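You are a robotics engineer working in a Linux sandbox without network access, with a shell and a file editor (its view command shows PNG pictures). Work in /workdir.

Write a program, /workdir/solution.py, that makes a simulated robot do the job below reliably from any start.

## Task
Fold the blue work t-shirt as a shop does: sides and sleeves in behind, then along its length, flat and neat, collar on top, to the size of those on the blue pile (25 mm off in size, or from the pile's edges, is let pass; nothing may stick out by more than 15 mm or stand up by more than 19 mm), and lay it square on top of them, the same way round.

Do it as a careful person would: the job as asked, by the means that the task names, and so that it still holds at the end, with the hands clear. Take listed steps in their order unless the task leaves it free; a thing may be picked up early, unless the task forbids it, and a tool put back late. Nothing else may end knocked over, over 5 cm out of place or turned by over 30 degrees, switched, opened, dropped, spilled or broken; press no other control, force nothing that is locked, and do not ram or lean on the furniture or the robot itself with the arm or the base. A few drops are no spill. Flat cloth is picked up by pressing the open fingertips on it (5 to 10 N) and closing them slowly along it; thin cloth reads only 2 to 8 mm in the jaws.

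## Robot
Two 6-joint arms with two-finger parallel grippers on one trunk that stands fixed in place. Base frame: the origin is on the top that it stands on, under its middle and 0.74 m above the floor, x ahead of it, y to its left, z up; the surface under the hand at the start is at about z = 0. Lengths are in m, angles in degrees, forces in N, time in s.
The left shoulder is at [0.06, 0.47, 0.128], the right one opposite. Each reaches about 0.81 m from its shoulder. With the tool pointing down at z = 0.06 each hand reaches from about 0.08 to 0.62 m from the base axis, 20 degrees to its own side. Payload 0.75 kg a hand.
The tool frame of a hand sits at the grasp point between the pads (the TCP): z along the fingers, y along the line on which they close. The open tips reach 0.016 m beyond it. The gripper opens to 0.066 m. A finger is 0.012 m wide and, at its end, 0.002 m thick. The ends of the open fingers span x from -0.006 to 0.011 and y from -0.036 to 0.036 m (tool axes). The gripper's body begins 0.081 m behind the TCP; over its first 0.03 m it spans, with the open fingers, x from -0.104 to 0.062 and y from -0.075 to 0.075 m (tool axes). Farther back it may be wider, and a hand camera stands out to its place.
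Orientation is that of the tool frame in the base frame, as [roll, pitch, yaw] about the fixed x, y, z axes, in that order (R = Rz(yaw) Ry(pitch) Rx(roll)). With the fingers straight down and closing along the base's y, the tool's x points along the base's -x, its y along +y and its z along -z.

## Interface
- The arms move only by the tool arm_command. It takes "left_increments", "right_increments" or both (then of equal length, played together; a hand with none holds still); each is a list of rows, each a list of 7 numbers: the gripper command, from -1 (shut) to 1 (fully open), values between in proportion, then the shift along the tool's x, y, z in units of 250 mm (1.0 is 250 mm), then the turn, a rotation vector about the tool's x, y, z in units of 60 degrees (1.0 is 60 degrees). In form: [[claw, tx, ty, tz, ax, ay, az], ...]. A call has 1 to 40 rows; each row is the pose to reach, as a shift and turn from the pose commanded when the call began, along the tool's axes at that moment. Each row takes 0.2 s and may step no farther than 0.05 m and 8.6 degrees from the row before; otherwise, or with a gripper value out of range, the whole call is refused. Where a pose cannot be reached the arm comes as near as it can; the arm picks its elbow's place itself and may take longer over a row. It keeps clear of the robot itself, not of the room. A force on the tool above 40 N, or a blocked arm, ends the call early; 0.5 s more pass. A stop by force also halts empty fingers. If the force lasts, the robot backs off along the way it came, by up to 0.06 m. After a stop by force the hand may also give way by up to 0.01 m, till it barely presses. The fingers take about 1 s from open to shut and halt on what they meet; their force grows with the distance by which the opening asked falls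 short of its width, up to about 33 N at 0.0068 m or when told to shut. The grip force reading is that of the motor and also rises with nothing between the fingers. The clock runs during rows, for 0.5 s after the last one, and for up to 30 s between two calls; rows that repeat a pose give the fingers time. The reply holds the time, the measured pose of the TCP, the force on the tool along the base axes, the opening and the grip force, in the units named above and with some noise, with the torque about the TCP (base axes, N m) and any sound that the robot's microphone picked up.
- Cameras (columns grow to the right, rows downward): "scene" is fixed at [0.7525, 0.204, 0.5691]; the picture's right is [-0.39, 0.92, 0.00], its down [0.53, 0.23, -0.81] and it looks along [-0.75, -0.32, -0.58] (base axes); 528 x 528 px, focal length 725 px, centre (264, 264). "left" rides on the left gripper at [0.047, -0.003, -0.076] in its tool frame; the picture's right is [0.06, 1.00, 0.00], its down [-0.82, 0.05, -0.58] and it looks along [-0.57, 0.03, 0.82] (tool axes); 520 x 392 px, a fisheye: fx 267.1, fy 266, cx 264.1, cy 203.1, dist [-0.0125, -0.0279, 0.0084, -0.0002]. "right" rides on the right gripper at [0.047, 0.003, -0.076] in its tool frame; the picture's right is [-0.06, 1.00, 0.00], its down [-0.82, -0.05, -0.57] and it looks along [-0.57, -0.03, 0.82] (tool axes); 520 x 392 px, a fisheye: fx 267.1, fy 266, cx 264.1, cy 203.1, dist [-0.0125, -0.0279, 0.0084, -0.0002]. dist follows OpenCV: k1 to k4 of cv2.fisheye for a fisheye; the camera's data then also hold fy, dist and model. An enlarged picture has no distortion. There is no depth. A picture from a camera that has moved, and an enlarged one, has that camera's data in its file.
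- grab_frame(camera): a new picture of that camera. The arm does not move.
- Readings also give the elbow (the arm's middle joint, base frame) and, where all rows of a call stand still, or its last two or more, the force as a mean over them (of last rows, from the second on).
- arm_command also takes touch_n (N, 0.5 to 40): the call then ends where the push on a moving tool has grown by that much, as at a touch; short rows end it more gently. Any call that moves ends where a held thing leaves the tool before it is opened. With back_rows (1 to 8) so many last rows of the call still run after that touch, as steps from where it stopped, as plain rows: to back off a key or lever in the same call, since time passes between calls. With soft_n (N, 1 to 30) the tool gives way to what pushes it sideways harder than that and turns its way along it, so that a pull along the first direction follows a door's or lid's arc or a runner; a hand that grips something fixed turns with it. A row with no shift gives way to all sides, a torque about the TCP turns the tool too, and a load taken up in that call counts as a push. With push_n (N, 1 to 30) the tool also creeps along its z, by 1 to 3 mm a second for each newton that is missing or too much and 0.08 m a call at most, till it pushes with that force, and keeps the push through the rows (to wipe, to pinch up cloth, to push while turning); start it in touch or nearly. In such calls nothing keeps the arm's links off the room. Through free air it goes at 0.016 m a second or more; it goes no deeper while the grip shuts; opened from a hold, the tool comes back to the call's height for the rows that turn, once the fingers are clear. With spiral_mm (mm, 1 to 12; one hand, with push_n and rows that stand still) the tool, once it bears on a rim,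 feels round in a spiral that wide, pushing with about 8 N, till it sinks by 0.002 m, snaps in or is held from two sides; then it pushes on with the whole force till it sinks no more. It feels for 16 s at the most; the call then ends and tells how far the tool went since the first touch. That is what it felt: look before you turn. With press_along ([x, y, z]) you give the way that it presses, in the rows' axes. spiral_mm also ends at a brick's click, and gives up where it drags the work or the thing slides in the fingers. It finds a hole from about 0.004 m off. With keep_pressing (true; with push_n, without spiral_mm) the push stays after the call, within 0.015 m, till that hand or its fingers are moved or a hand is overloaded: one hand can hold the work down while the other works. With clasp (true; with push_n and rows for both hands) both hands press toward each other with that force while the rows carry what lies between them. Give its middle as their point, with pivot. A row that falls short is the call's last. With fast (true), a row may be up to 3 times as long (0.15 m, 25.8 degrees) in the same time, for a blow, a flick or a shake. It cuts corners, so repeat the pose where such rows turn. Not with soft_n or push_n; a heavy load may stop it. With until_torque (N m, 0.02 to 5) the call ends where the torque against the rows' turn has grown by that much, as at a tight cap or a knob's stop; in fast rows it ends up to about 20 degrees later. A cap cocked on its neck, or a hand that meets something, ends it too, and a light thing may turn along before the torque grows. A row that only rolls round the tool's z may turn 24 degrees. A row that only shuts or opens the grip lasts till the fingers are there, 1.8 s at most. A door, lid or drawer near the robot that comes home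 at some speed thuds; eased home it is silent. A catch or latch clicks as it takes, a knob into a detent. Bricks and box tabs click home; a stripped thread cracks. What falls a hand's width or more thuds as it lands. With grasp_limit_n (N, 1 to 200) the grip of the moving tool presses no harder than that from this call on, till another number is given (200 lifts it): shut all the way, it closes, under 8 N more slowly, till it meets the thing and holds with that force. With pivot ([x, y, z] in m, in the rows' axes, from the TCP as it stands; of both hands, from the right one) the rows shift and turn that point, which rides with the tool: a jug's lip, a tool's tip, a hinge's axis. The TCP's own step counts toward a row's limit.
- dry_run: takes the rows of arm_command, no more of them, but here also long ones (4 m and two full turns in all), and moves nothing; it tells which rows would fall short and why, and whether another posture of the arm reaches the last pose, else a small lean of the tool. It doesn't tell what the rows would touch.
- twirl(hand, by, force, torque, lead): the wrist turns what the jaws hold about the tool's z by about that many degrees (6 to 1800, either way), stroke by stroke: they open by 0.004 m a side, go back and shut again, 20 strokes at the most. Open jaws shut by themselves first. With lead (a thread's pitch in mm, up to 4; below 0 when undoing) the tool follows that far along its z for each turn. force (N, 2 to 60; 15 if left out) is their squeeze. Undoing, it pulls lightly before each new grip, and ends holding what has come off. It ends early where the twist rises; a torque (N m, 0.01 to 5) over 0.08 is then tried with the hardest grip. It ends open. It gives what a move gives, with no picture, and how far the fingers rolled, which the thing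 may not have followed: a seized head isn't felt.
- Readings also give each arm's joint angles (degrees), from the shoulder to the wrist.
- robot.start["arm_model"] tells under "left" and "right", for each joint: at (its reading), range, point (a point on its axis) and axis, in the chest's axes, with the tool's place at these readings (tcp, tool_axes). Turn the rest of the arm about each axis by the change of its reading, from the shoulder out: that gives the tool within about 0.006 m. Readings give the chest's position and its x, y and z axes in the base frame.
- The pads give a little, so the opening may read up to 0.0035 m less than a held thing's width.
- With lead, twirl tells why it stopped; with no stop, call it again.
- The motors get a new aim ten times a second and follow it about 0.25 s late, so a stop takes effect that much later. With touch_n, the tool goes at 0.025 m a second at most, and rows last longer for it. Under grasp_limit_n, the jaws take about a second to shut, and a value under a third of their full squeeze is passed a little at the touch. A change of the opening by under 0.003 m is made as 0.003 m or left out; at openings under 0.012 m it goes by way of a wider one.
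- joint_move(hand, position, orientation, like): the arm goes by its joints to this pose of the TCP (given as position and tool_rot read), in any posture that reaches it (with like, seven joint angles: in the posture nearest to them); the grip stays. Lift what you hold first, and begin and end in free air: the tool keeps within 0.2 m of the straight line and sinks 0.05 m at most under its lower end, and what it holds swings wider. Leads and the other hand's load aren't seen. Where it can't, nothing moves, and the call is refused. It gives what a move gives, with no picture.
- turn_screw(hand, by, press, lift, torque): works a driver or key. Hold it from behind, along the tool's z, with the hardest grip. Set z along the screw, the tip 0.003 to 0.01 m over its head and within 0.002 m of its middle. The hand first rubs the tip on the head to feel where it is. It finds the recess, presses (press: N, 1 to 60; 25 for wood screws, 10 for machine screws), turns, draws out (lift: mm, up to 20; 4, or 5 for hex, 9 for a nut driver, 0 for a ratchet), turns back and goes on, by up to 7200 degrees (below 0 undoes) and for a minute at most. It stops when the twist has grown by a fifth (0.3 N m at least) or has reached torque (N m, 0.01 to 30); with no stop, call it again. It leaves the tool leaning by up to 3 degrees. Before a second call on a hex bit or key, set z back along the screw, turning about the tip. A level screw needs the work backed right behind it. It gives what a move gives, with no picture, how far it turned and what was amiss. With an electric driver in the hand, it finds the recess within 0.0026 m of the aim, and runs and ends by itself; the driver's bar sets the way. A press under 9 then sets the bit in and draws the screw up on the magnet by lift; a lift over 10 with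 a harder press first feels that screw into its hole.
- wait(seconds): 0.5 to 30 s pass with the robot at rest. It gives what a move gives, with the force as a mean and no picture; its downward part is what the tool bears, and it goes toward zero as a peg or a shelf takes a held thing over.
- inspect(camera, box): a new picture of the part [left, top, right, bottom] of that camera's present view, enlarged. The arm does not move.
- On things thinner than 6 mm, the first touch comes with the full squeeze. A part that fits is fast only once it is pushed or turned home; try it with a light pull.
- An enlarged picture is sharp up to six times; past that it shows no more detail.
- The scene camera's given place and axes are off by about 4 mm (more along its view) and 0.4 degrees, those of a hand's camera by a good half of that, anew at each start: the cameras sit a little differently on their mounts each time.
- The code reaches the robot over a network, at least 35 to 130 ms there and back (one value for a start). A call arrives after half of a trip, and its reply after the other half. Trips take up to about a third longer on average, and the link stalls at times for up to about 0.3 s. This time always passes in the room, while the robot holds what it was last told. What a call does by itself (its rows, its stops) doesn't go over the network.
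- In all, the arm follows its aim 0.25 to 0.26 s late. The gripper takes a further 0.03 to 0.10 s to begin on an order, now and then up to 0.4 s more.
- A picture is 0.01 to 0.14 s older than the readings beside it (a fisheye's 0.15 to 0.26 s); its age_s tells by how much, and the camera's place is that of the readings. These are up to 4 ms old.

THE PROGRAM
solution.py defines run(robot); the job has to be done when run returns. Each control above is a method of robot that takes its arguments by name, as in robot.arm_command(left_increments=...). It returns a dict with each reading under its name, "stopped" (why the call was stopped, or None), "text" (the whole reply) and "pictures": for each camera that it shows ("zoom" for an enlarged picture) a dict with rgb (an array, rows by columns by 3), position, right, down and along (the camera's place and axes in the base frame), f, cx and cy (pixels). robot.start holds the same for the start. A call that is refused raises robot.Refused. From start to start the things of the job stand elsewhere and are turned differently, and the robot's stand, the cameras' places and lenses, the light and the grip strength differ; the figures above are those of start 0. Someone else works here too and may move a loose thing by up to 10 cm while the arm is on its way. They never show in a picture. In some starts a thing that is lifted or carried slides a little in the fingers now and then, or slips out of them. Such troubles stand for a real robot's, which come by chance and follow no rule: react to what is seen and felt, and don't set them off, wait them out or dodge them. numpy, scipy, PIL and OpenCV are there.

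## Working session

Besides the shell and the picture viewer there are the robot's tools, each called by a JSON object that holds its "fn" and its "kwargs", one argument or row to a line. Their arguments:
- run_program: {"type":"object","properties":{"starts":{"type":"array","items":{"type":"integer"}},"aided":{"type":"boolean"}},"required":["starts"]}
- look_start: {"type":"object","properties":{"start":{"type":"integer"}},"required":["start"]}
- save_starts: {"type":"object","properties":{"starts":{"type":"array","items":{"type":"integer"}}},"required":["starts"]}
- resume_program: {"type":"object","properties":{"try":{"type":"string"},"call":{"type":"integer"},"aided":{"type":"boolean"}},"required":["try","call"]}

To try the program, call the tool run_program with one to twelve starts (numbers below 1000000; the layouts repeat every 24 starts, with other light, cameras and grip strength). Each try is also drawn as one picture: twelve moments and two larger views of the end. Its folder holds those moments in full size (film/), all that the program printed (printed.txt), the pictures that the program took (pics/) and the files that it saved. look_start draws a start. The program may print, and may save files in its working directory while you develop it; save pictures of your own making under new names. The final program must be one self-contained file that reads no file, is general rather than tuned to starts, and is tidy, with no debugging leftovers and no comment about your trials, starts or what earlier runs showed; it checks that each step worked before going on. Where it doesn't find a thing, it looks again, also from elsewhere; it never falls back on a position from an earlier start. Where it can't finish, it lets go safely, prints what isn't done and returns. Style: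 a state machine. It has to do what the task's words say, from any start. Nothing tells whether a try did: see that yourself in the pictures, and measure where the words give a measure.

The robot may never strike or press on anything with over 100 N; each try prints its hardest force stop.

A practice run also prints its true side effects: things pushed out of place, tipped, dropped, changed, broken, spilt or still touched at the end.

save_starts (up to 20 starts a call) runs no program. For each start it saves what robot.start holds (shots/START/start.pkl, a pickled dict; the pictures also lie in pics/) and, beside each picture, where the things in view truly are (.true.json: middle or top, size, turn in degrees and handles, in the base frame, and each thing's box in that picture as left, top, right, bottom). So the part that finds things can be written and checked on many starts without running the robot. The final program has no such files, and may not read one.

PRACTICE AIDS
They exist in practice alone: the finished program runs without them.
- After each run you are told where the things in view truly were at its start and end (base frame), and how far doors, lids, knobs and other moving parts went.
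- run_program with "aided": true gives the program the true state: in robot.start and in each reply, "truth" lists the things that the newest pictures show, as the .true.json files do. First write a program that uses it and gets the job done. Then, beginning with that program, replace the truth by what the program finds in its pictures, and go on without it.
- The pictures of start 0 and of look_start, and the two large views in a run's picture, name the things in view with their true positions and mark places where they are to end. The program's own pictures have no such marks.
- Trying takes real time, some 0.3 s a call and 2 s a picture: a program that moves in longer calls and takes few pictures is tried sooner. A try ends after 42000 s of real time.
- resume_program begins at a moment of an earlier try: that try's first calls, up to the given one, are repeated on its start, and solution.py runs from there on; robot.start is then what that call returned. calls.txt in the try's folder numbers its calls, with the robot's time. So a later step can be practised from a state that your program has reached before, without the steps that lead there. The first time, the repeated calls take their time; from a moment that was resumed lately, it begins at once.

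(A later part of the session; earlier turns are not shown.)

```bash
cd /workdir && ls dev runs && wc -l dev/core.py dev/find.py dev/motion.py dev/job.py
```

```text
dev:
__pycache__
ba.py
build.py
cam.py
core.py
data.py
devtail.py
ed.py
exp015.py
exp021.py
fake.py
fake2.py
find.py
fit.py
fit2.py
fz.py
gap.py
height.py
job.py
kin.py
lay.py
lib.py
lib2.py
mkworld.py
mo.py
motion.py
msheet.py
old024
old025
old026
osheet.py
overview.py
pstat.py
rec.py
res.py
sc.py
sheet.py
show3.py
slabs.py
t1.py
t2.py
t3.py
tips.py
variants.py
views.py
worlds.pk
x171.py

runs:
004_start0
005_start11
006_start11
007_start11
008_start11
009_start11
009_start35
009_start59
012_start11
012_start146
012_start147
012_start155
012_start171
012_start179
012_start218
012_start219
012_start227
012_start299
012_start50
012_start74
015_start112
015_start136
015_start171
015_start179
015_start218
015_start43
015_start58
015_start64
016_start171
016_start179
016_start218
016_start74
017_start0
017_start1
017_start10
017_start11
017_start2
017_start3
017_start4
017_start5
017_start6
017_start7
017_start8
017_start9
018_start12
018_start13
018_start14
018_start17
018_start19
018_start21
018_start22
018_start23
019_start171
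020_start171
021_start171
022_start171
023_start171
024_start179
024_start24
024_start25
024_start28
024_start29
024_start31
024_start38
024_start41
024_start43
024_start46
024_start47
024_start74
025_start171
025_start179
025_start218
025_start5
025_start58
026_start481
026_start482
026_start483
026_start484
026_start487
026_start489
026_start490
026_start491
026_start492
026_start506
026_start507
026_start515
027_start528
027_start530
027_start531
027_start535
027_start539
027_start541
027_start554
027_start555
027_start563
027_start578
027_start579
027_start587
028_start579
029_start539
  355 dev/core.py
  265 dev/find.py
  244 dev/motion.py
  378 dev/job.py
 1242 total
```

```bash
cd /workdir && cat dev/core.py dev/find.py
```

```text
import cv2
import numpy as np
from scipy.ndimage import gaussian_filter1d, maximum_filter1d
from scipy.optimize import least_squares
from scipy.spatial.transform import Rotation

LEFT, RIGHT = "left", "right"
HANDS = (LEFT, RIGHT)
BLUE = 0.14
OPEN = 0.066

# The work t-shirt, lying flat.
NECK_WIDTH, HEM_WIDTH = 0.158, 0.455
NECK_TO_CORNER, SHOULDER_TO_CORNER, SHOULDER_TO_HEM = 0.69, 0.605, 0.66
PILE_HEIGHT = 0.039
ON_TABLE, ON_PILE, ON_SHIRT = 0.004, 0.028, 0.052


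# ---------------------------------------------------------------- geometry

def rot_y(degrees):
    c, s = np.cos(np.radians(degrees)), np.sin(np.radians(degrees))
    return np.array([[c, 0, s], [0, 1, 0], [-s, 0, c]])


def rot_z(degrees):
    c, s = np.cos(np.radians(degrees)), np.sin(np.radians(degrees))
    return np.array([[c, -s, 0], [s, c, 0], [0, 0, 1]])


def heading(vector):
    return np.degrees(np.arctan2(vector[1], vector[0]))


def direction(degrees):
    return np.array([np.cos(np.radians(degrees)), np.sin(np.radians(degrees))])


def wrap(degrees):
    return (degrees + 180) % 360 - 180


def norm(vector):
    return float(np.linalg.norm(vector))


def unit(vector):
    return np.asarray(vector, float) / norm(vector)


def at(xy, z):
    return np.array([xy[0], xy[1], z], float)


def lean(tilt, toward):
    """The turn that makes downward fingers point a little toward a heading."""
    return rot_z(toward) @ rot_y(-tilt) @ rot_z(-toward)


def tool(yaw, tilt=0.0, toward=0.0):
    """Fingers down, camera facing `yaw`, then leaned."""
    return lean(tilt, toward) @ rot_z(yaw) @ np.diag([-1.0, 1.0, -1.0])


def tip_offset(axes):
    """From the TCP to the point between the finger tips that touches a level surface first."""
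    corners = np.array([[-0.005, 0, 0.016], [0.006, 0, 0.016]]) @ axes.T
    weights = np.exp(-(corners[:, 2] - corners[:, 2].min()) / 0.001)
    return weights @ corners / weights.sum()


class Arm:
    """Kinematics of one arm, with the errors of its joint readings and camera mount."""

    UPPER, FORE, HAND = np.hypot(0.3, 0.06), 0.3, 0.2
    CRANK = np.degrees(np.arctan2(0.06, 0.3))
    LOWEST = np.array([-175, -60, CRANK + 10, -175, 12, -175])
    HIGHEST = np.array([175, 70, 178, 175, 126, 175])

    def __init__(self, name, start):
        self.name = name
        self.sign = 1 if name == RIGHT else -1
        self.shoulder = np.add(start["chest position"], start["arm_model"][name]["point"][1])
        self.offsets = np.zeros(6)
        self.mount = np.zeros(6)

    def joints(self, reading):
        return np.array(reading[self.name + "_joint angles"])[[0, 1, 3, 4, 5, 6]]

    def forward(self, q):
        base = rot_z(self.sign * q[0])
        fore = base @ rot_y(q[1] + q[2])
        axes = fore @ rot_z(self.sign * q[3]) @ rot_y(q[4]) @ rot_z(self.sign * q[5])
        elbow = self.shoulder + (base @ rot_y(q[1] + self.CRANK))[:, 2] * self.UPPER
        return elbow + fore[:, 2] * self.FORE + axes[:, 2] * self.HAND, axes

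    def inverse(self, place, axes):
        """Joint angles for a pose; the arm is stretched toward one that is out of reach."""
        wrist = place - axes[:, 2] * self.HAND - self.shoulder
        cosine = (wrist @ wrist - self.UPPER ** 2 - self.FORE ** 2) / (2 * self.UPPER * self.FORE)
        bend = np.arccos(np.clip(cosine, -1, 1))
        pitch = np.degrees(np.arctan2(norm(wrist[:2]), wrist[2])
                           - np.arctan2(self.FORE * np.sin(bend), self.UPPER + self.FORE * np.cos(bend)))
        rest = (rot_z(heading(wrist)) @ rot_y(pitch + np.degrees(bend))).T @ axes
        return np.array([self.sign * heading(wrist), pitch - self.CRANK, np.degrees(bend) + self.CRANK,
                         self.sign * heading(rest[:, 2]), np.degrees(np.arccos(np.clip(rest[2, 2], -1, 1))),
                         self.sign * heading([-rest[2, 0], rest[2, 1]])])

    def room(self, place, axes):
        """Degrees left to the nearest joint limit; below zero the pose is out of reach."""
        q = self.inverse(place, axes) - self.offsets
        beyond = norm(place - axes[:, 2] * self.HAND - self.shoulder) - self.UPPER - self.FORE
        return min((q - self.LOWEST).min(), (self.HIGHEST - q).min()) - 1000 * max(beyond, 0)

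    def motor_pose(self, place, axes):
        """The pose that the motors read when the tool truly has the given one."""
        return self.forward(self.inverse(place, axes) - self.offsets)

    def within_reach(self, place, axes):
        """The pose, leaned away from the shoulder where the arm is too short for it."""
        for _ in range(40):
            if norm(place - axes[:, 2] * self.HAND - self.shoulder) < self.UPPER + self.FORE - 0.002:
                break
            axes = Rotation.from_rotvec(0.02 * np.cross(axes[:, 2], unit(place - self.shoulder))).as_matrix() @ axes
        return place, axes

    def corrected(self, q, place, axes):
        """The true pose of something that rides on the tool and is read at the given pose."""
        read_place, read_axes = self.forward(q)
        true_place, true_axes = self.forward(q + self.offsets)
        turn = true_axes @ read_axes.T
        return true_place + turn @ (place - read_place), turn @ axes

    def radius(self, xy):
        return norm(np.asarray(xy)[:2] - self.shoulder[:2])

    def azimuth(self, xy):
        return heading(np.asarray(xy)[:2] - self.shoulder[:2])

    def first_in_reach(self, tip, options, spare):
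        """The tips' place and the first of the tool's axes that get there with room to spare in the joints."""
        tip = np.array(tip, float)
        return tip, max(options, key=lambda axes: min(self.room(tip - tip_offset(axes), axes), spare))

    def leaning_out(self, tip, axes):
        """The tips' place and the given tool, leaned outward as far as it takes to get there."""
        return self.first_in_reach(tip, [lean(tilt, self.azimuth(tip)) @ axes for tilt in range(0, 61, 2)], 6)

    def reaching(self, tip, yaw=None, toward=None, least=0, spare=20):
        """The tips' place and the most upright tool that gets there."""
        outward = self.azimuth(tip)
        most = int(np.interp(tip[2], (0.0, 0.15), (48, 90)))
        return self.first_in_reach(tip, [
            tool(outward if yaw is None else yaw, tilt, outward if toward is None else toward)
            for tilt in range(least, most + 1, 2)], spare)


# ------------------------------------------------------------------ vision

class Grid:
    """A raster over the table: rows run along x, columns along y."""

    def __init__(self, x_range, y_range, cell):
        self.origin, self.cell = np.array([x_range[0], y_range[0]]), cell
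        self.xy = np.stack(np.meshgrid(np.arange(*x_range, cell), np.arange(*y_range, cell), indexing="ij"), -1)

    def to_world(self, pixels):
        return self.origin + np.asarray(pixels, float)[..., ::-1] * self.cell

    def sample(self, image, xy):
        index = np.rint((np.asarray(xy) - self.origin) / self.cell).astype(int)
        index = np.clip(index, 0, np.array(image.shape[:2]) - 1)
        return image[index[..., 0], index[..., 1]]


def disc(radius):
    return cv2.getStructuringElement(cv2.MORPH_ELLIPSE, (2 * radius + 1, 2 * radius + 1))


def grow(mask, radius):
    return cv2.dilate(mask.astype(np.uint8), disc(radius)) > 0


def shrink(mask, radius):
    return cv2.erode(mask.astype(np.uint8), disc(radius)) > 0


class View:
    """A picture of a hand camera, placed by the calibrated arm."""

    FIELD = 262

    def __init__(self, arm, picture, reading):
        self.arm, self.q = arm, arm.joints(reading)
        self.rgb = np.asarray(picture["rgb"])
        self.read_place = np.array(picture["position"], float)
        self.read_axes = np.array([picture["right"], picture["down"], picture["along"]], float).T
        self.focal = np.array([picture["f"], picture["fy"]])
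        self.centre = np.array([picture["cx"], picture["cy"]]) - 0.5
        self.dist = np.array(picture["dist"])
        self.clear = self._clear_of_fingers(reading[arm.name + "_gripper_width"])

    def _clear_of_fingers(self, opening):
        rows, columns = np.mgrid[:self.rgb.shape[0], :self.rgb.shape[1]]
        u, v = columns - self.centre[0], rows - self.centre[1]
        side = np.abs(u - (0.06 * v + 2) * self.arm.sign * 0.5)
        tip = 1250 * opening
        fingers = (side > tip - 16 + 0.15 * (v + 55)) & (v > -66 + 0.3 * np.clip(side - tip, 0, 130))
        return (np.hypot(u, v) < self.FIELD) & ~fingers

    def pose(self):
        mount = self.arm.mount
        return self.arm.corrected(self.q, self.read_place + self.read_axes @ mount[3:],
                                  self.read_axes @ Rotation.from_rotvec(mount[:3]).as_matrix())

    def _spread(self, angle):
        return np.polyval(np.r_[self.dist[::-1], 1], angle ** 2)

    def project(self, xy, z):
        place, axes = self.pose()
        seen = (xy - place[:2]) @ axes[:2] + (z - place[2]) * axes[2]
        across = np.hypot(seen[..., 0], seen[..., 1]) + 1e-9
        angle = np.minimum(np.arctan2(across, seen[..., 2]), 1.3)
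        return self.centre + self.focal * seen[..., :2] * (angle * self._spread(angle) / across)[..., None]

    def rays(self, pixels):
        """Unit rays in the camera's own axes."""
        flat = (pixels - self.centre) / self.focal
        radius = angle = np.linalg.norm(flat, axis=-1) + 1e-9
        for _ in range(8):
            angle = radius / self._spread(angle)
        return np.column_stack([flat * (np.sin(angle) / radius)[:, None], np.cos(angle)])

    def from_above(self, grid, z):
        """The picture laid onto the plane at height z, and where it is valid."""
        pixels = self.project(grid.xy, z).astype(np.float32)
        valid = cv2.remap(self.clear.astype(np.uint8), pixels, None, cv2.INTER_NEAREST) > 0
        return cv2.remap(self.rgb, pixels, None, cv2.INTER_LINEAR), valid


def blueness(rgb):
    rgb = rgb.astype(np.float32)
    return (rgb[..., 2] - rgb[..., 0]) / (rgb[..., 2] + rgb[..., 0] + 20)


class Chart:
    """What several views show on the plane at height z, each weighted by its sharpness there."""

    GRID = Grid((0.04, 0.68), (-0.88, 0.88), 0.002)

    def __init__(self, views, z, grid=GRID):
        self.grid = grid
        cloth, bare, dark = (np.zeros(grid.xy.shape[:2]) for _ in range(3))
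        for view in views:
            rgb, valid = view.from_above(grid, z)
            place = view.pose()[0]
            height = place[2] - z
            weight = valid * height / (((grid.xy - place[:2]) ** 2).sum(-1) + height ** 2) ** 1.5
            blue = blueness(rgb) > BLUE
            lit = rgb.max(-1) > 0.4 * np.percentile(view.rgb.max(-1)[view.clear], 85)
            cloth += weight * blue
            bare += weight * (lit & ~blue)
            dark += weight * ~(lit | blue)
        self.share = cloth / (cloth + bare + 1e-9)
        self.seen = cloth + bare > 0.5
        self.dark = dark > cloth + bare

    def cloth(self, agreement=0.7):
        return grow(shrink(shrink(grow(self.seen & (self.share > agreement), 3), 3), 2), 2)


class Calibration:
    """Finds the arms' joint errors from features that several views of the table share."""

    GRID = Grid((-0.08, 0.64), (-0.8, 0.8), 0.0015)
    PLANE = 0.015
    SPREAD = np.tile(np.r_[1.5, 0.5, 0.5, 3, 3, 3, [0.004] * 3, [0.002] * 3], 2)

    def __init__(self, arms, views):
        self.arms, self.views = arms, views

    def solve(self):
        """Sets the errors in the arms; returns the fewest good matches that an arm has."""
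        errors = np.concatenate([np.r_[arm.offsets, arm.mount] for arm in self.arms]) / self.SPREAD
        for gate, scales in ((0.12, (0.02, 0.005, 0.002)), (0.02, (0.002, 0.001))):
            self._match(gate)
            if len(self.bare) < 20:
                return 0
            for scale in scales:
                errors = least_squares(self._residuals, errors, args=(scale,), max_nfev=12).x
            self._apply(errors)
        good = np.abs(self._misses()[0]) < 0.002
        owner = np.array([view.arm.name for view in self.views])[self.pairs]
        return min(int((good & (owner == arm.name).any(1)).sum()) for arm in self.arms)

    def _apply(self, errors):
        for arm, own in zip(self.arms, (errors * self.SPREAD).reshape(2, 12)):
            arm.offsets, arm.mount = own[:6], own[6:]

    def _features(self, view):
        rgb, valid = view.from_above(self.GRID, self.PLANE)
        grey = np.log(cv2.cvtColor(rgb, cv2.COLOR_RGB2GRAY).astype(np.float32) + 12) * valid
        mean = cv2.blur(grey, (61, 61)) / (cv2.blur(valid.astype(np.float32), (61, 61)) + 1e-3)
        image = (128 + 127 * np.tanh(3 * (grey - mean) * valid)).astype(np.uint8)
        sift = cv2.SIFT_create(2500, contrastThreshold=0.006)
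        found = {point.pt: point for point in sift.detect(image, shrink(valid, 6).astype(np.uint8))
                 if point.size > 3}
        for point in found.values():
            point.angle = 0
        points, descriptors = sift.compute(image, list(found.values()))
        if not points:
            return None
        xy = self.GRID.to_world([point.pt for point in points])
        bare = self.GRID.sample(~grow(valid & (blueness(rgb) > 0.15), 16), xy)
        return xy, view.rays(view.project(xy, self.PLANE)), descriptors, bare

    def _match(self, gate):
        features = [self._features(view) for view in self.views]
        usable = [i for i, found in enumerate(features) if found is not None]
        pairs, rays, bare = [], [], []
        for i, j in ((i, j) for i in usable for j in usable if j < i):
            (xy_a, rays_a, text_a, bare_a), (xy_b, rays_b, text_b, bare_b) = features[i], features[j]
            cost = (text_a ** 2).sum(1)[:, None] + (text_b ** 2).sum(1) - 2 * text_a @ text_b.T
            cost[np.hypot(xy_a[:, :1] - xy_b[:, 0], xy_a[:, 1:] - xy_b[:, 1]) > gate] = 1e6
            a, b = np.arange(len(cost)), cost.argmin(1)
            best, mutual = cost[a, b], cost.argmin(0)[b] == a
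            cost[a, b] = 1e6
            keep = mutual & (best < 0.64 * cost.min(1)) & (best < 230 ** 2)
            a, b = a[keep], b[keep]
            if gate > 0.05 and len(a) >= 10:
                keep = cv2.estimateAffine2D(xy_a[a] * 1000, xy_b[b] * 1000, ransacReprojThreshold=10)[1]
                a, b = a[keep.ravel() > 0], b[keep.ravel() > 0]
            if len(a) >= 10:
                pairs += [(i, j)] * len(a)
                rays += zip(rays_a[a], rays_b[b])
                bare += list(bare_a[a] & bare_b[b])
        self.pairs, self.rays, self.bare = np.array(pairs), np.array(rays), np.array(bare)

    def _misses(self):
        """By what angle each pair of rays misses, and how far off the table's plane they meet."""
        places, axes = (np.array(part)[self.pairs] for part in zip(*(view.pose() for view in self.views)))
        rays = np.einsum("nkij,nkj->nki", axes, self.rays)
        lengths = -places[..., 2] / rays[..., 2]
        base = places[:, 1] - places[:, 0]
        normal = np.cross(base, rays[:, 0] + rays[:, 1])
        normal /= np.linalg.norm(normal, axis=1, keepdims=True) + 1e-9
        apart = (places + rays * lengths[..., None])[..., :2]
        along = np.cross(normal, [0, 0, 1])[:, :2]
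        return (((rays[:, 0] - rays[:, 1]) * normal).sum(1),
                ((apart[:, 0] - apart[:, 1]) * along).sum(1) * (-rays[..., 2] / lengths).min(1) * self.bare)

    def _residuals(self, errors, scale):
        self._apply(errors)
        misses = np.concatenate(self._misses()) / scale
        return np.r_[0.4 * np.sign(misses) * np.sqrt(np.log1p(misses ** 2)), errors]
from core import *


# ----------------------------------------------------------------- finding

class Failed(Exception):
    """A step did not work."""


class Outline:
    """A closed outline, counter-clockwise and with evenly spaced points."""

    SPACING = 0.002

    def __init__(self, grid, mask):
        self.grid, self.mask = grid, mask
        contour = max(cv2.findContours(mask.astype(np.uint8), cv2.RETR_EXTERNAL, cv2.CHAIN_APPROX_NONE)[0], key=len)
        points = gaussian_filter1d(grid.to_world(contour[:, 0]), 1.5, axis=0, mode="wrap")
        if cv2.contourArea(points.astype(np.float32), True) < 0:
            points = points[::-1]
        run = np.r_[0, np.cumsum(np.linalg.norm(np.diff(points, axis=0), axis=1))]
        self.points = np.column_stack([np.interp(np.arange(0, run[-1], self.SPACING), run, part) for part in points.T])
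        self.cells = grid.xy[mask]

    def turning(self, reach):
        """By how many degrees the outline turns at each point; corners are above zero, notches below."""
        steps = int(reach / self.SPACING)
        before = self.points - np.roll(self.points, steps, 0)
        return wrap(heading(np.roll(before, -steps, 0).T) - heading(before.T))

    def corners(self, least, reach=0.024):
        turning = self.turning(reach)
        peaks = turning == maximum_filter1d(turning, int(reach / self.SPACING) * 2 + 1, mode="wrap")
        return np.flatnonzero(peaks & (turning > least))

    def cloth_round(self, point, radius):
        return self.cells[np.linalg.norm(self.cells - point, axis=1) < radius]

    def inward(self, point, radius=0.04):
        return unit(self.cloth_round(point, radius).mean(0) - point)

    def bay(self):
        """The index of the deepest point of the largest hollow, and those of the ends of its mouth."""
        pixels = np.rint(self.points * 1e4).astype(np.int32)
        hull = np.sort(cv2.convexHull(pixels, returnPoints=False).ravel())
        best = 0, 0, 0, 0
        for first, last in zip(hull, np.r_[hull[1:], hull[0] + len(pixels)]):
            span = np.arange(first, last + 1) % len(pixels)
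            inward = direction(heading(self.points[span[-1]] - self.points[first]) + 90)
            depth = (self.points[span] - self.points[first]) @ inward
            best = max(best, (depth.max(), span[depth.argmax()], first, span[-1]))
        return best[1:]


def patches(mask, least_cells):
    """The connected parts of a mask without their holes, the largest first."""
    contours = cv2.findContours(mask.astype(np.uint8), cv2.RETR_EXTERNAL, cv2.CHAIN_APPROX_NONE)[0]
    return [cv2.drawContours(np.zeros(mask.shape, np.uint8), [contour], -1, 1, -1) > 0
            for contour in sorted(contours, key=cv2.contourArea, reverse=True)
            if cv2.contourArea(contour) >= least_cells]


class Box:
    """A rectangle on the table; its heading runs along its length, from the collar to the fold."""

    def __init__(self, centre, heading, length, width):
        self.centre, self.heading, self.length, self.width = np.array(centre, float), heading, length, width

    def axes(self):
        return rot_z(self.heading)[:2, :2]

    def point(self, along, left):
        return self.centre + self.axes() @ [along, left]

    def own(self, xy):
        return (xy - self.centre) @ self.axes()

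    def gap(self, xy):
        """How far points lie outside; below zero they are inside."""
        return (np.abs(self.own(xy)) - [self.length / 2, self.width / 2]).max(-1)

    def corners(self):
        return np.array([self.point(i * self.length / 2, j * self.width / 2) for i in (-1, 1) for j in (-1, 1)])

    def moved(self, centre, heading):
        return Box(centre, heading, self.length, self.width)


def reach_of_cloth(chart, mask, starts, way, span):
    """How far the cloth goes from each start in one direction; nan where its edge is not seen."""
    steps = np.arange(0, span, 0.001)
    rays = starts[:, None] + steps[:, None] * way
    first = chart.grid.sample(mask, rays).argmin(1)
    beyond = starts + (steps[first] + 0.004)[:, None] * way
    return np.where((first > 0) & chart.grid.sample(chart.seen, beyond), steps[first] - 0.0005, np.nan)


def edge_offsets(chart, mask, box, side, slack=0.035):
    """Along one side of a box, given as its outward normal: the places, and the cloth's edge from the centre."""
    normal, tangent = np.array(side), np.array([-side[1], side[0]])
    half = np.array([box.length, box.width]) / 2
    places = np.linspace(-0.75, 0.92 if side[1] else 0.75, 41 + 20 * abs(side[1])) * abs(half @ tangent)
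    places = np.sort(places * (tangent[0] or 1))
    depth = abs(half @ normal) - slack
    starts = box.centre + (places[:, None] * tangent + depth * normal) @ box.axes().T
    offsets = depth + reach_of_cloth(chart, mask, starts, box.axes() @ normal, 2 * slack)
    return places[~np.isnan(offsets)], offsets[~np.isnan(offsets)]


FOLD, COLLAR, LEFT_SIDE, RIGHT_SIDE = (1, 0), (-1, 0), (0, 1), (0, -1)


def fit_box(chart, mask, box, resize):
    """Settles a box on the edges of a folded shirt that are in view; None if they are too few."""
    for slack in (0.04, 0.025, 0.02):
        edges = {side: edge_offsets(chart, mask, box, side, slack) for side in (FOLD, LEFT_SIDE, RIGHT_SIDE)}
        edges = {side: edge for side, edge in edges.items() if len(edge[0]) >= (14 if resize or side == FOLD else 4)}
        if FOLD not in edges or len(edges) < (3 if resize else 2):
            return None
        slopes = [np.median((offsets[len(places) // 2:][:len(places) // 2] - offsets[:len(places) // 2])
                            / (places[len(places) // 2:][:len(places) // 2] - places[:len(places) // 2]))
                  for places, offsets in edges.values()]
        slope = np.average(slopes, weights=[np.ptp(places) ** 2 for places, _ in edges.values()])
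        far = {side: np.median(offsets - slope * places) for side, (places, offsets) in edges.items()}
        length, width = box.length, box.width
        if resize:
            collar = edge_offsets(chart, mask, box, COLLAR, 0.05)[1]
            if len(collar) < 14:
                return None
            length, width = far[FOLD] + np.percentile(collar, 92), far[LEFT_SIDE] + far[RIGHT_SIDE]
        left = np.mean([side[1] * (far[side] - width / 2) for side in far if side != FOLD])
        box = Box(box.point(far[FOLD] - length / 2, left), box.heading - np.degrees(slope), length, width)
    return box


def filled(mask):
    return np.any([np.zeros_like(mask)] + patches(mask, 500), axis=0)


def discover_pile(chart):
    """The pile is the broadest patch of cloth; of its two ends the collar's is the uneven one."""
    mask = filled(chart.cloth())
    depth = cv2.distanceTransform(mask.astype(np.uint8), cv2.DIST_L2, 5)
    if depth.max() * chart.grid.cell < 0.1:
        return None
    spine = patches(depth > 0.8 * depth.max(), 1)[0]
    corners = cv2.boxPoints(cv2.minAreaRect(chart.grid.xy[spine].astype(np.float32)))
    across, along = sorted((corners[1] - corners[0], corners[2] - corners[1]), key=norm)
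    rim = 1.6 * depth.max() * chart.grid.cell
    box = Box(corners.mean(0), heading(along), norm(along) + rim, norm(across) + rim)
    ends = [edge_offsets(chart, mask, box, side, 0.05) for side in (FOLD, COLLAR)]
    if min(len(places) for places, _ in ends) < 14:
        return None
    uneven = [np.std(offsets - np.polyval(np.polyfit(places, offsets, 1), places)) for places, offsets in ends]
    return fit_box(chart, mask, box.moved(box.centre, wrap(box.heading + 180 * (uneven[0] > uneven[1]))), True)


def track_box(chart, box, cover=None, shift=0.12, turn=24):
    """Finds a known folded shirt again near where it is expected, by the half with the fold."""
    mask = filled(chart.cloth())
    worth = np.where(mask, 1.0, np.where(chart.seen, -1.0, 0.0))
    if cover is not None:
        worth[cover.gap(chart.grid.xy) < 0.008] = 0
    ring = [(1, j) for j in np.linspace(-0.85, 0.85, 13)] + [(i, j) for i in np.linspace(0.2, 0.9, 5) for j in (-1, 1)]
    half = np.array([box.length, box.width]) / 2
    steps = np.arange(-shift, shift + 0.001, 0.008)
    shifts = np.stack(np.meshgrid(steps, steps), -1).reshape(-1, 1, 2)
    best = -np.inf, None
    for change in np.arange(-turn, turn + 1, 3):
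        trial = box.moved(box.centre, box.heading + change)
        inner, outer = (chart.grid.sample(worth, box.centre + shifts + (ring * (half + rim)) @ trial.axes().T).mean(1)
                        for rim in (-0.014, 0.014))
        score = 2 * inner - outer - 0.5 * np.linalg.norm(shifts[:, 0], axis=1) - 0.001 * abs(change)
        if score.max() > best[0]:
            best = score.max(), trial.moved(box.centre + shifts[score.argmax(), 0], trial.heading)
    return fit_box(chart, mask, best[1], False) if best[0] > 1.5 else None


def right_end_of_table(chart):
    """Going right from the middle, the y at which the light table top ends."""
    x, y = chart.grid.xy[:, 0, 0], chart.grid.xy[0, :, 1]
    ended = (chart.dark | ~chart.seen)[(x > 0.25) & (x < 0.55)].mean(0) > 0.6
    return y[ended & (y < -0.3)].max(initial=y[0])


def largest_cloth(chart, beside=None):
    """The outline of the largest patch of cloth, leaving out what lies within a box."""
    mask = chart.cloth() if beside is None else chart.cloth() & (beside.gap(chart.grid.xy) > 0.014)
    found = patches(grow(shrink(mask, 3), 3), 5000)
    return Outline(chart.grid, found[0]) if found else None


def ends_of_heap(heap):
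    """The shoulder and the hem corner of one side of a shirt that was dropped in a curved heap.

    The shoulder is the tip of the narrow end. From there round the inside of the curve, the hem
    corner is the first corner of the broad end.
    """
    deepest, *mouth = heap.bay()
    narrow = min(mouth, key=lambda end: len(heap.cloth_round(heap.points[end], 0.16)))
    way = 1 if narrow == mouth[0] else -1
    count, corners = len(heap.points), heap.corners(50)
    if not len(corners):
        return None
    shoulder = min(corners, key=lambda corner: norm(heap.points[corner] - heap.points[narrow]))
    hem = min(corners, key=lambda corner: way * (corner - deepest) % count)
    return (heap.points[shoulder], heap.points[hem]) if shoulder != hem else None


def nearest_corner(outline, point, within):
    corners = outline.points[outline.corners(45)]
    distances = np.linalg.norm(corners - point, axis=1)
    return corners[distances.argmin()] if (distances < within).any() else None


class FlatShirt:
    """A shirt that lies face up across the table, hem to the left, with its far half spread."""

    def __init__(self, outline):
        self.outline, points = outline, outline.points
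        self.corner = int((points @ direction(45)).argmax())
        hem = self.walk(self.corner, 0.02, 0.2)
        self.down = direction(heading(hem[-1] - hem[0]) - 90)
        self.hem_bow = np.ptp(hem @ self.down)
        side = np.roll(np.arange(len(points)), -self.corner - 1)[::-1]
        from_hem = (points[self.corner] - points) @ self.down
        far_half = np.abs((points - points[self.corner]) @ direction(heading(self.down) + 90)) < 0.3
        peaks = side[((from_hem == maximum_filter1d(from_hem, 31, mode="wrap")) & (outline.turning(0.02) > 20)
                      & (from_hem > from_hem[far_half].max() - 0.025))[side]]
        self.neck = int(peaks[0]) if len(peaks) else None

    def walk(self, start, first, last):
        """The outline's points between two distances from one of them, counter-clockwise."""
        steps = np.arange(round(first / Outline.SPACING), round(last / Outline.SPACING) + 1)
        return self.outline.points[(start + steps) % len(self.outline.points)]

    def is_spread(self):
        return (self.neck is not None and self.hem_bow < 0.025 and abs(heading(self.down) - 90) < 30
                and 0.88 < norm(np.subtract(*self.outline.points[[self.neck, self.corner]])) / NECK_TO_CORNER < 1.06)

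    def fold_line(self, width):
        """Where the far side's fold meets the shoulder and the hem."""
        shoulder = self.walk(self.neck, 0, 1.1 * (width / 2 - NECK_WIDTH / 2))[-1]
        return shoulder, self.walk(self.corner, 0, HEM_WIDTH / 2 - width / 2)[-1]


def find_strip(chart, pile):
    """A shirt that lies across the pile with its sides folded in, as a box that starts at the collar."""
    outline = largest_cloth(chart)
    if outline is None:
        return None
    top, bottom = outline.points[:, 1].min(), outline.points[:, 1].max()
    levels = np.arange(top + 0.07, bottom - 0.04, 0.005)
    levels = levels[np.abs(levels - pile.centre[1]) > np.ptp(pile.corners()[:, 1]) / 2 + 0.025]
    middle = np.column_stack([np.full(len(levels), np.median(outline.cells[:, 0])), levels])
    far, near = (reach_of_cloth(chart, outline.mask, middle, [way, 0], 0.25) for way in (1, -1))
    seen = ~np.isnan(far + near)
    upper = seen & (levels < pile.centre[1])
    if upper.sum() < 20:
        return None
    line = np.polyfit(levels[seen], (middle[:, 0] + (far - near) / 2)[seen], 1)
    down, origin = unit([line[0], 1]), np.array([np.polyval(line, top), top])
    along = (outline.points - origin) @ down
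    return Box(origin + down * (along.min() + pile.length / 2), heading(down), pile.length,
               float(np.median((far + near)[upper]) * down[1]))
```

```bash
cd /workdir && cat dev/motion.py
```

```text
from find import *


# ------------------------------------------------------------------ motion

def claw_for(opening):
    return float(np.clip(opening / 0.033 - 1, -1, 1))


class Push:
    """One push on a long side that takes a flat box toward a goal: the place on it and where the box ends."""

    GYRATION, BALANCE, LONGEST = 0.03, -0.011, 0.3

    def __init__(self, box, goal, keep_from, share):
        self.box = box
        error = box.own(goal.centre)
        self.inward = inward = np.array([0.0, 1.0 if error[1] > 0 else -1.0])
        tangent = np.array([-inward[1], 0.0])
        slant = np.clip(wrap(heading(error) - heading(inward)), -25, 25)
        way = direction(heading(inward) + slant)
        length = np.clip(error @ way, 0.025, self.LONGEST * share)
        depth, room = box.width / 2, (box.length / 2 - 0.055) * min(1, 2 * share)
        offsets = np.linspace(-room, room, 41)
        contacts = offsets[:, None] * tangent - (depth + 0.008) * inward + [self.BALANCE, 0]
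        arms = -(offsets + depth * np.tan(np.radians(slant))) * np.cos(np.radians(slant))
        turns = np.degrees(arms * length / self.GYRATION)
        cramped = np.linalg.norm(box.centre + contacts @ box.axes().T - keep_from, axis=1) < 0.23
        best = (np.abs(turns - wrap(goal.heading - box.heading)) + 100 * cramped).argmin()
        self.contact = contacts[best]
        self.end = box.moved(box.point(*(way * length)), box.heading + turns[best])

    def path(self, clear=0.0):
        """Places and headings of the finger tips, from just outside the box on."""
        return [(at(box.point(*(self.contact - before * self.inward)), z), box.heading + heading(self.inward))
                for box, before, z in ((self.box, clear, 0.011), (self.box, 0, 0.012), (self.end, 0, 0.015))]


class Hands:
    """Moves the hands through true poses, and takes their pictures."""

    STEP, TURN = 0.048, 8.4
    PARKED = np.array([0.32, 0.42, 0.3])

    def __init__(self, robot):
        self.robot, self.reading = robot, robot.start
        self.arm = {hand: Arm(hand, robot.start) for hand in HANDS}
        self.aim = {hand: self._read(hand) for hand in HANDS}
        for hand, (place, axes) in self.aim.items():
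            if np.abs(axes - tool(0)).max() < 0.025:  # a hand that is told to point down sags a little
                self.aim[hand] = place, tool(0)
        self.claw = {hand: claw_for(self.opening(hand)) for hand in HANDS}

    def _read(self, hand):
        turn = Rotation.from_euler("xyz", self.reading[hand + "_tool_rot"], degrees=True)
        return np.array(self.reading[hand + "_position"]), turn.as_matrix()

    def pose(self, hand):
        arm = self.arm[hand]
        return arm.corrected(arm.joints(self.reading), *self._read(hand))

    def tip(self, hand):
        place, axes = self.pose(hand)
        return place + tip_offset(axes)

    def lag(self, hand):
        """How far the tool rests from its command."""
        return self._read(hand)[0] - self.aim[hand][0]

    def opening(self, hand):
        return self.reading[hand + "_gripper_width"]

    def look(self, hand):
        reply = self.robot.grab_frame(camera=hand)
        return View(self.arm[hand], reply["pictures"][hand], self.reading)

    def move(self, *stops, step=STEP, rest=0, openings=None):
        """Each stop maps hands to (place of the tips, axes). Returns why it ended early, or None."""
        for hand, opening in (openings or {}).items():
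            self.claw[hand] = claw_for(opening)
        hands = [hand for hand in HANDS if any(hand in stop for stop in stops)]
        here, rows = {hand: self.aim[hand] for hand in hands}, []
        for stop in stops:
            there = dict(here)
            for hand, (tip, axes) in stop.items():
                there[hand] = self.arm[hand].motor_pose(tip - tip_offset(axes), axes)
            for row in self._between(here, there, step):
                row = {hand: self.arm[hand].within_reach(*row[hand]) for hand in hands}
                rows += self._straight(here, row, step)
                here = row
        return self._play(rows + [here] * rest)

    def grip(self, openings):
        for hand, opening in openings.items():
            self.claw[hand] = claw_for(opening)
        return self._play([{hand: self.aim[hand] for hand in openings}])

    def holds(self, hand):
        return self.claw[hand] < -0.95 and self.opening(hand) > 0.0012

    def free(self):
        return [hand for hand in HANDS if not self.holds(hand)]

    def parked(self, hand):
        return self.PARKED * [1, -self.arm[hand].sign, 1], tool(0)

    def park(self, *hands):
        self.move({hand: self.parked(hand) for hand in hands})

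    def make_way(self, hand, places):
        """Parks the other hand if it is free and near any of the places."""
        other = LEFT if hand == RIGHT else RIGHT
        apart = min(self.arm[hand].sign * (self.tip(other)[1] - place[1]) for place in places)
        if apart < 0.3 and not self.holds(other):
            self.park(other)

    def rise(self, *hands, by=0.12):
        self.move({hand: self.arm[hand].reaching(self.tip(hand) + [0, 0, by], heading(self.pose(hand)[1][:, 1]) - 90)
                   for hand in hands})

    def let_go(self):
        holding = [hand for hand in HANDS if self.holds(hand)]
        if holding:
            self.grip(dict.fromkeys(holding, OPEN))
        self.rise(*HANDS)

    def hover(self, spots, floor, opening, come_in=0.11):
        """Brings the tips over their spots, each (xy, axes); returns how far they rest from there."""
        self.move(*({hand: self.arm[hand].leaning_out(at(xy, floor + height), axes)
                     for hand, (xy, axes) in spots.items()} for height in (come_in, 0.07)),
                  {hand: (at(xy, floor + 0.025), axes) for hand, (xy, axes) in spots.items()},
                  openings=dict.fromkeys(spots, opening))
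        return {hand: self.tip(hand) - at(xy, floor + 0.025) for hand, (xy, _) in spots.items()}

    def give(self, hand, xy, force):
        """How far below a surface the tips must be sent to press on it with a force."""
        return force * max(self.arm[hand].radius(xy) ** 2 / 350, 0.0003) - 0.002

    def pinch(self, grips, floor=0.0, opening=0.045, force=8):
        """Presses the open tips on the cloth and shuts them. Lets go again unless all hands hold some."""
        off = self.hover(grips, floor, opening)
        note(self, "hover")
        self.move({hand: (at(xy, floor - self.give(hand, xy, force)) - off[hand], axes)
                   for hand, (xy, axes) in grips.items()}, step=0.02)
        self.grip(dict.fromkeys(grips, 0))
        if all(self.holds(hand) for hand in grips):
            return True
        self.grip(dict.fromkeys(grips, opening))
        self.rise(*grips, by=0.2)
        return False

    def take_ridge(self, pinched, grips, floor, lift):
        """Lifts pinched cloth till the layers beneath rise into its ridge, lets that stand and takes all of it."""
        def over(spots, height):
            return {hand: self.arm[hand].leaning_out(at(xy, floor + height), axes)
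                    for hand, (xy, axes) in spots.items()}

        self.move(over(pinched, lift), over(pinched, 0.025), step=0.02)
        self.grip(dict.fromkeys(grips, 0.06))
        off = {hand: self.tip(hand) - tip for hand, (tip, _) in over(pinched, 0.025).items()}
        note(self, "ridge")
        self.move(*({hand: (tip - off[hand], axes) for hand, (tip, axes) in over(grips, height).items()}
                    for height in (0.025, 0.006)), step=0.02)
        self.grip(dict.fromkeys(grips, 0))
        note(self, "regrip")

    def carry(self, *stops, **how):
        stopped = self.move(*stops, **how)
        if stopped:
            raise Failed(f"a hand did not get where it was sent ({stopped})")
        if not all(self.holds(hand) for hand in stops[0]):
            raise Failed("the shirt slipped from a hand")

    def slide(self, hand, start, end):
        """Presses on cloth and slides it over the table."""
        axes = self.arm[hand].reaching(at(max(start, end, key=self.arm[hand].radius), 0), spare=26)[1]
        off = self.hover({hand: (start, axes)}, 0.006, 0.04)[hand]
        self.move(*({hand: (at(xy, 0.006 - self.give(hand, xy, 5)) - off, axes)} for xy in (start, end)), step=0.02)
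        self.move({hand: (at(end, 0.07), axes)})
        self.rise(hand, by=0.18)

    def push(self, box, goal, clear, escort=lambda box: {}):
        """Pushes a box low on its side with open finger tips; `escort` moves the other hand along with it."""
        for share in (1.0, 0.8, 0.6, 0.4, 0.25):
            push = Push(box, goal, self.arm[LEFT].shoulder[:2], share)
            near_wall = push.inward[1] < 0 and push.path(clear)[0][0][1] > self.arm[LEFT].shoulder[1] - 0.05
            ways = {hand: [self.arm[hand].reaching(tip, yaw, yaw, 0 if near_wall else 22)
                           for tip, yaw in push.path(clear)] for hand in self.free()}
            room = {hand: min(self.arm[hand].room(tip + [0, 0, up] - tip_offset(axes), axes)
                              for tip, axes in way for up in (0, 0.04)) for hand, way in ways.items()}
            hand = max(room, key=room.get)
            if room[hand] > 12 and (share < 0.5 or abs(push.end.heading - goal.heading) < 4):
                break
        way = ways[hand]
        self.make_way(hand, [tip for tip, _ in way])
        off = self.hover({hand: (way[0][0][:2], way[0][1])}, way[0][0][2], OPEN, 0.14)[hand]
        note(self, "hover")
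        stopped = self.move(*({hand: (tip - off, axes), **escort(where)}
                              for (tip, axes), where in zip(way, (box, box, push.end))), step=0.018, rest=1)
        tip, axes = self.tip(hand), self.pose(hand)[1]
        back = tip[:2] - clear * direction(push.path()[-1][1])
        self.move(*({hand: self.arm[hand].leaning_out(at(back, z), axes)} for z in (0.02, 0.09, 0.16)))
        return box.moved(box.centre + (tip - way[1][0])[:2], box.heading) if stopped else push.end

    def pat(self, stops, floor, force=9):
        """Presses the tips down at one set of spots, each (xy, axes), after another."""
        off = self.hover(stops[0], floor + 0.02, 0.024)
        self.move(*({hand: (at(xy, floor + (0.04 if lifted else -self.give(hand, xy, force))) - off[hand], axes)
                     for hand, (xy, axes) in spots.items()} for spots in stops for lifted in (1, 0, 0, 1)))

    def _between(self, here, there, step):
        """Rows along straight lines; a wide swing of a joint goes by way of its middle."""
        joints = {hand: (self.arm[hand].inverse(*here[hand]), self.arm[hand].inverse(*there[hand])) for hand in here}
        if any(np.abs(a - b).max() > 130 or np.trace(here[hand][1].T @ there[hand][1]) < -0.3
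               for hand, (a, b) in joints.items()):
            half = {hand: ((here[hand][0] + there[hand][0]) / 2, self.arm[hand].forward((a + b) / 2)[1])
                    for hand, (a, b) in joints.items()}
            return self._straight(here, half, step) + self._straight(half, there, step)
        return self._straight(here, there, step)

    def _straight(self, here, there, step):
        shift = {hand: there[hand][0] - here[hand][0] for hand in here}
        turn = {hand: Rotation.from_matrix(here[hand][1].T @ there[hand][1]).as_rotvec() for hand in here}
        count = int(max(max(norm(shift[hand]) / step, np.degrees(norm(turn[hand])) / self.TURN) for hand in here)) + 1
        return [{hand: (here[hand][0] + shift[hand] * part,
                        here[hand][1] @ Rotation.from_rotvec(turn[hand] * part).as_matrix()) for hand in here}
                for part in np.arange(1, count + 1) / count]

    def _play(self, rows):
        for first in range(0, len(rows), 40):
            batch, increments = rows[first:first + 40], {}
            for hand in batch[0]:
                place, axes = self.aim[hand]
                increments[hand + "_increments"] = [
                    [self.claw[hand], *(axes.T @ (row[hand][0] - place) / 0.25).tolist(),
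                     *(Rotation.from_matrix(axes.T @ row[hand][1]).as_rotvec(degrees=True) / 60).tolist()]
                    for row in batch]
            self.reading = self.robot.arm_command(**increments)
            self.aim.update(batch[-1])
            short = "out of reach" in self.reading["text"] and any(norm(self.lag(hand)) > 0.02 for hand in batch[0])
            if short or self.reading["stopped"]:
                self.aim.update({hand: self._read(hand) for hand in batch[0]})
                return self.reading["stopped"] or "out of reach"
        return None
```

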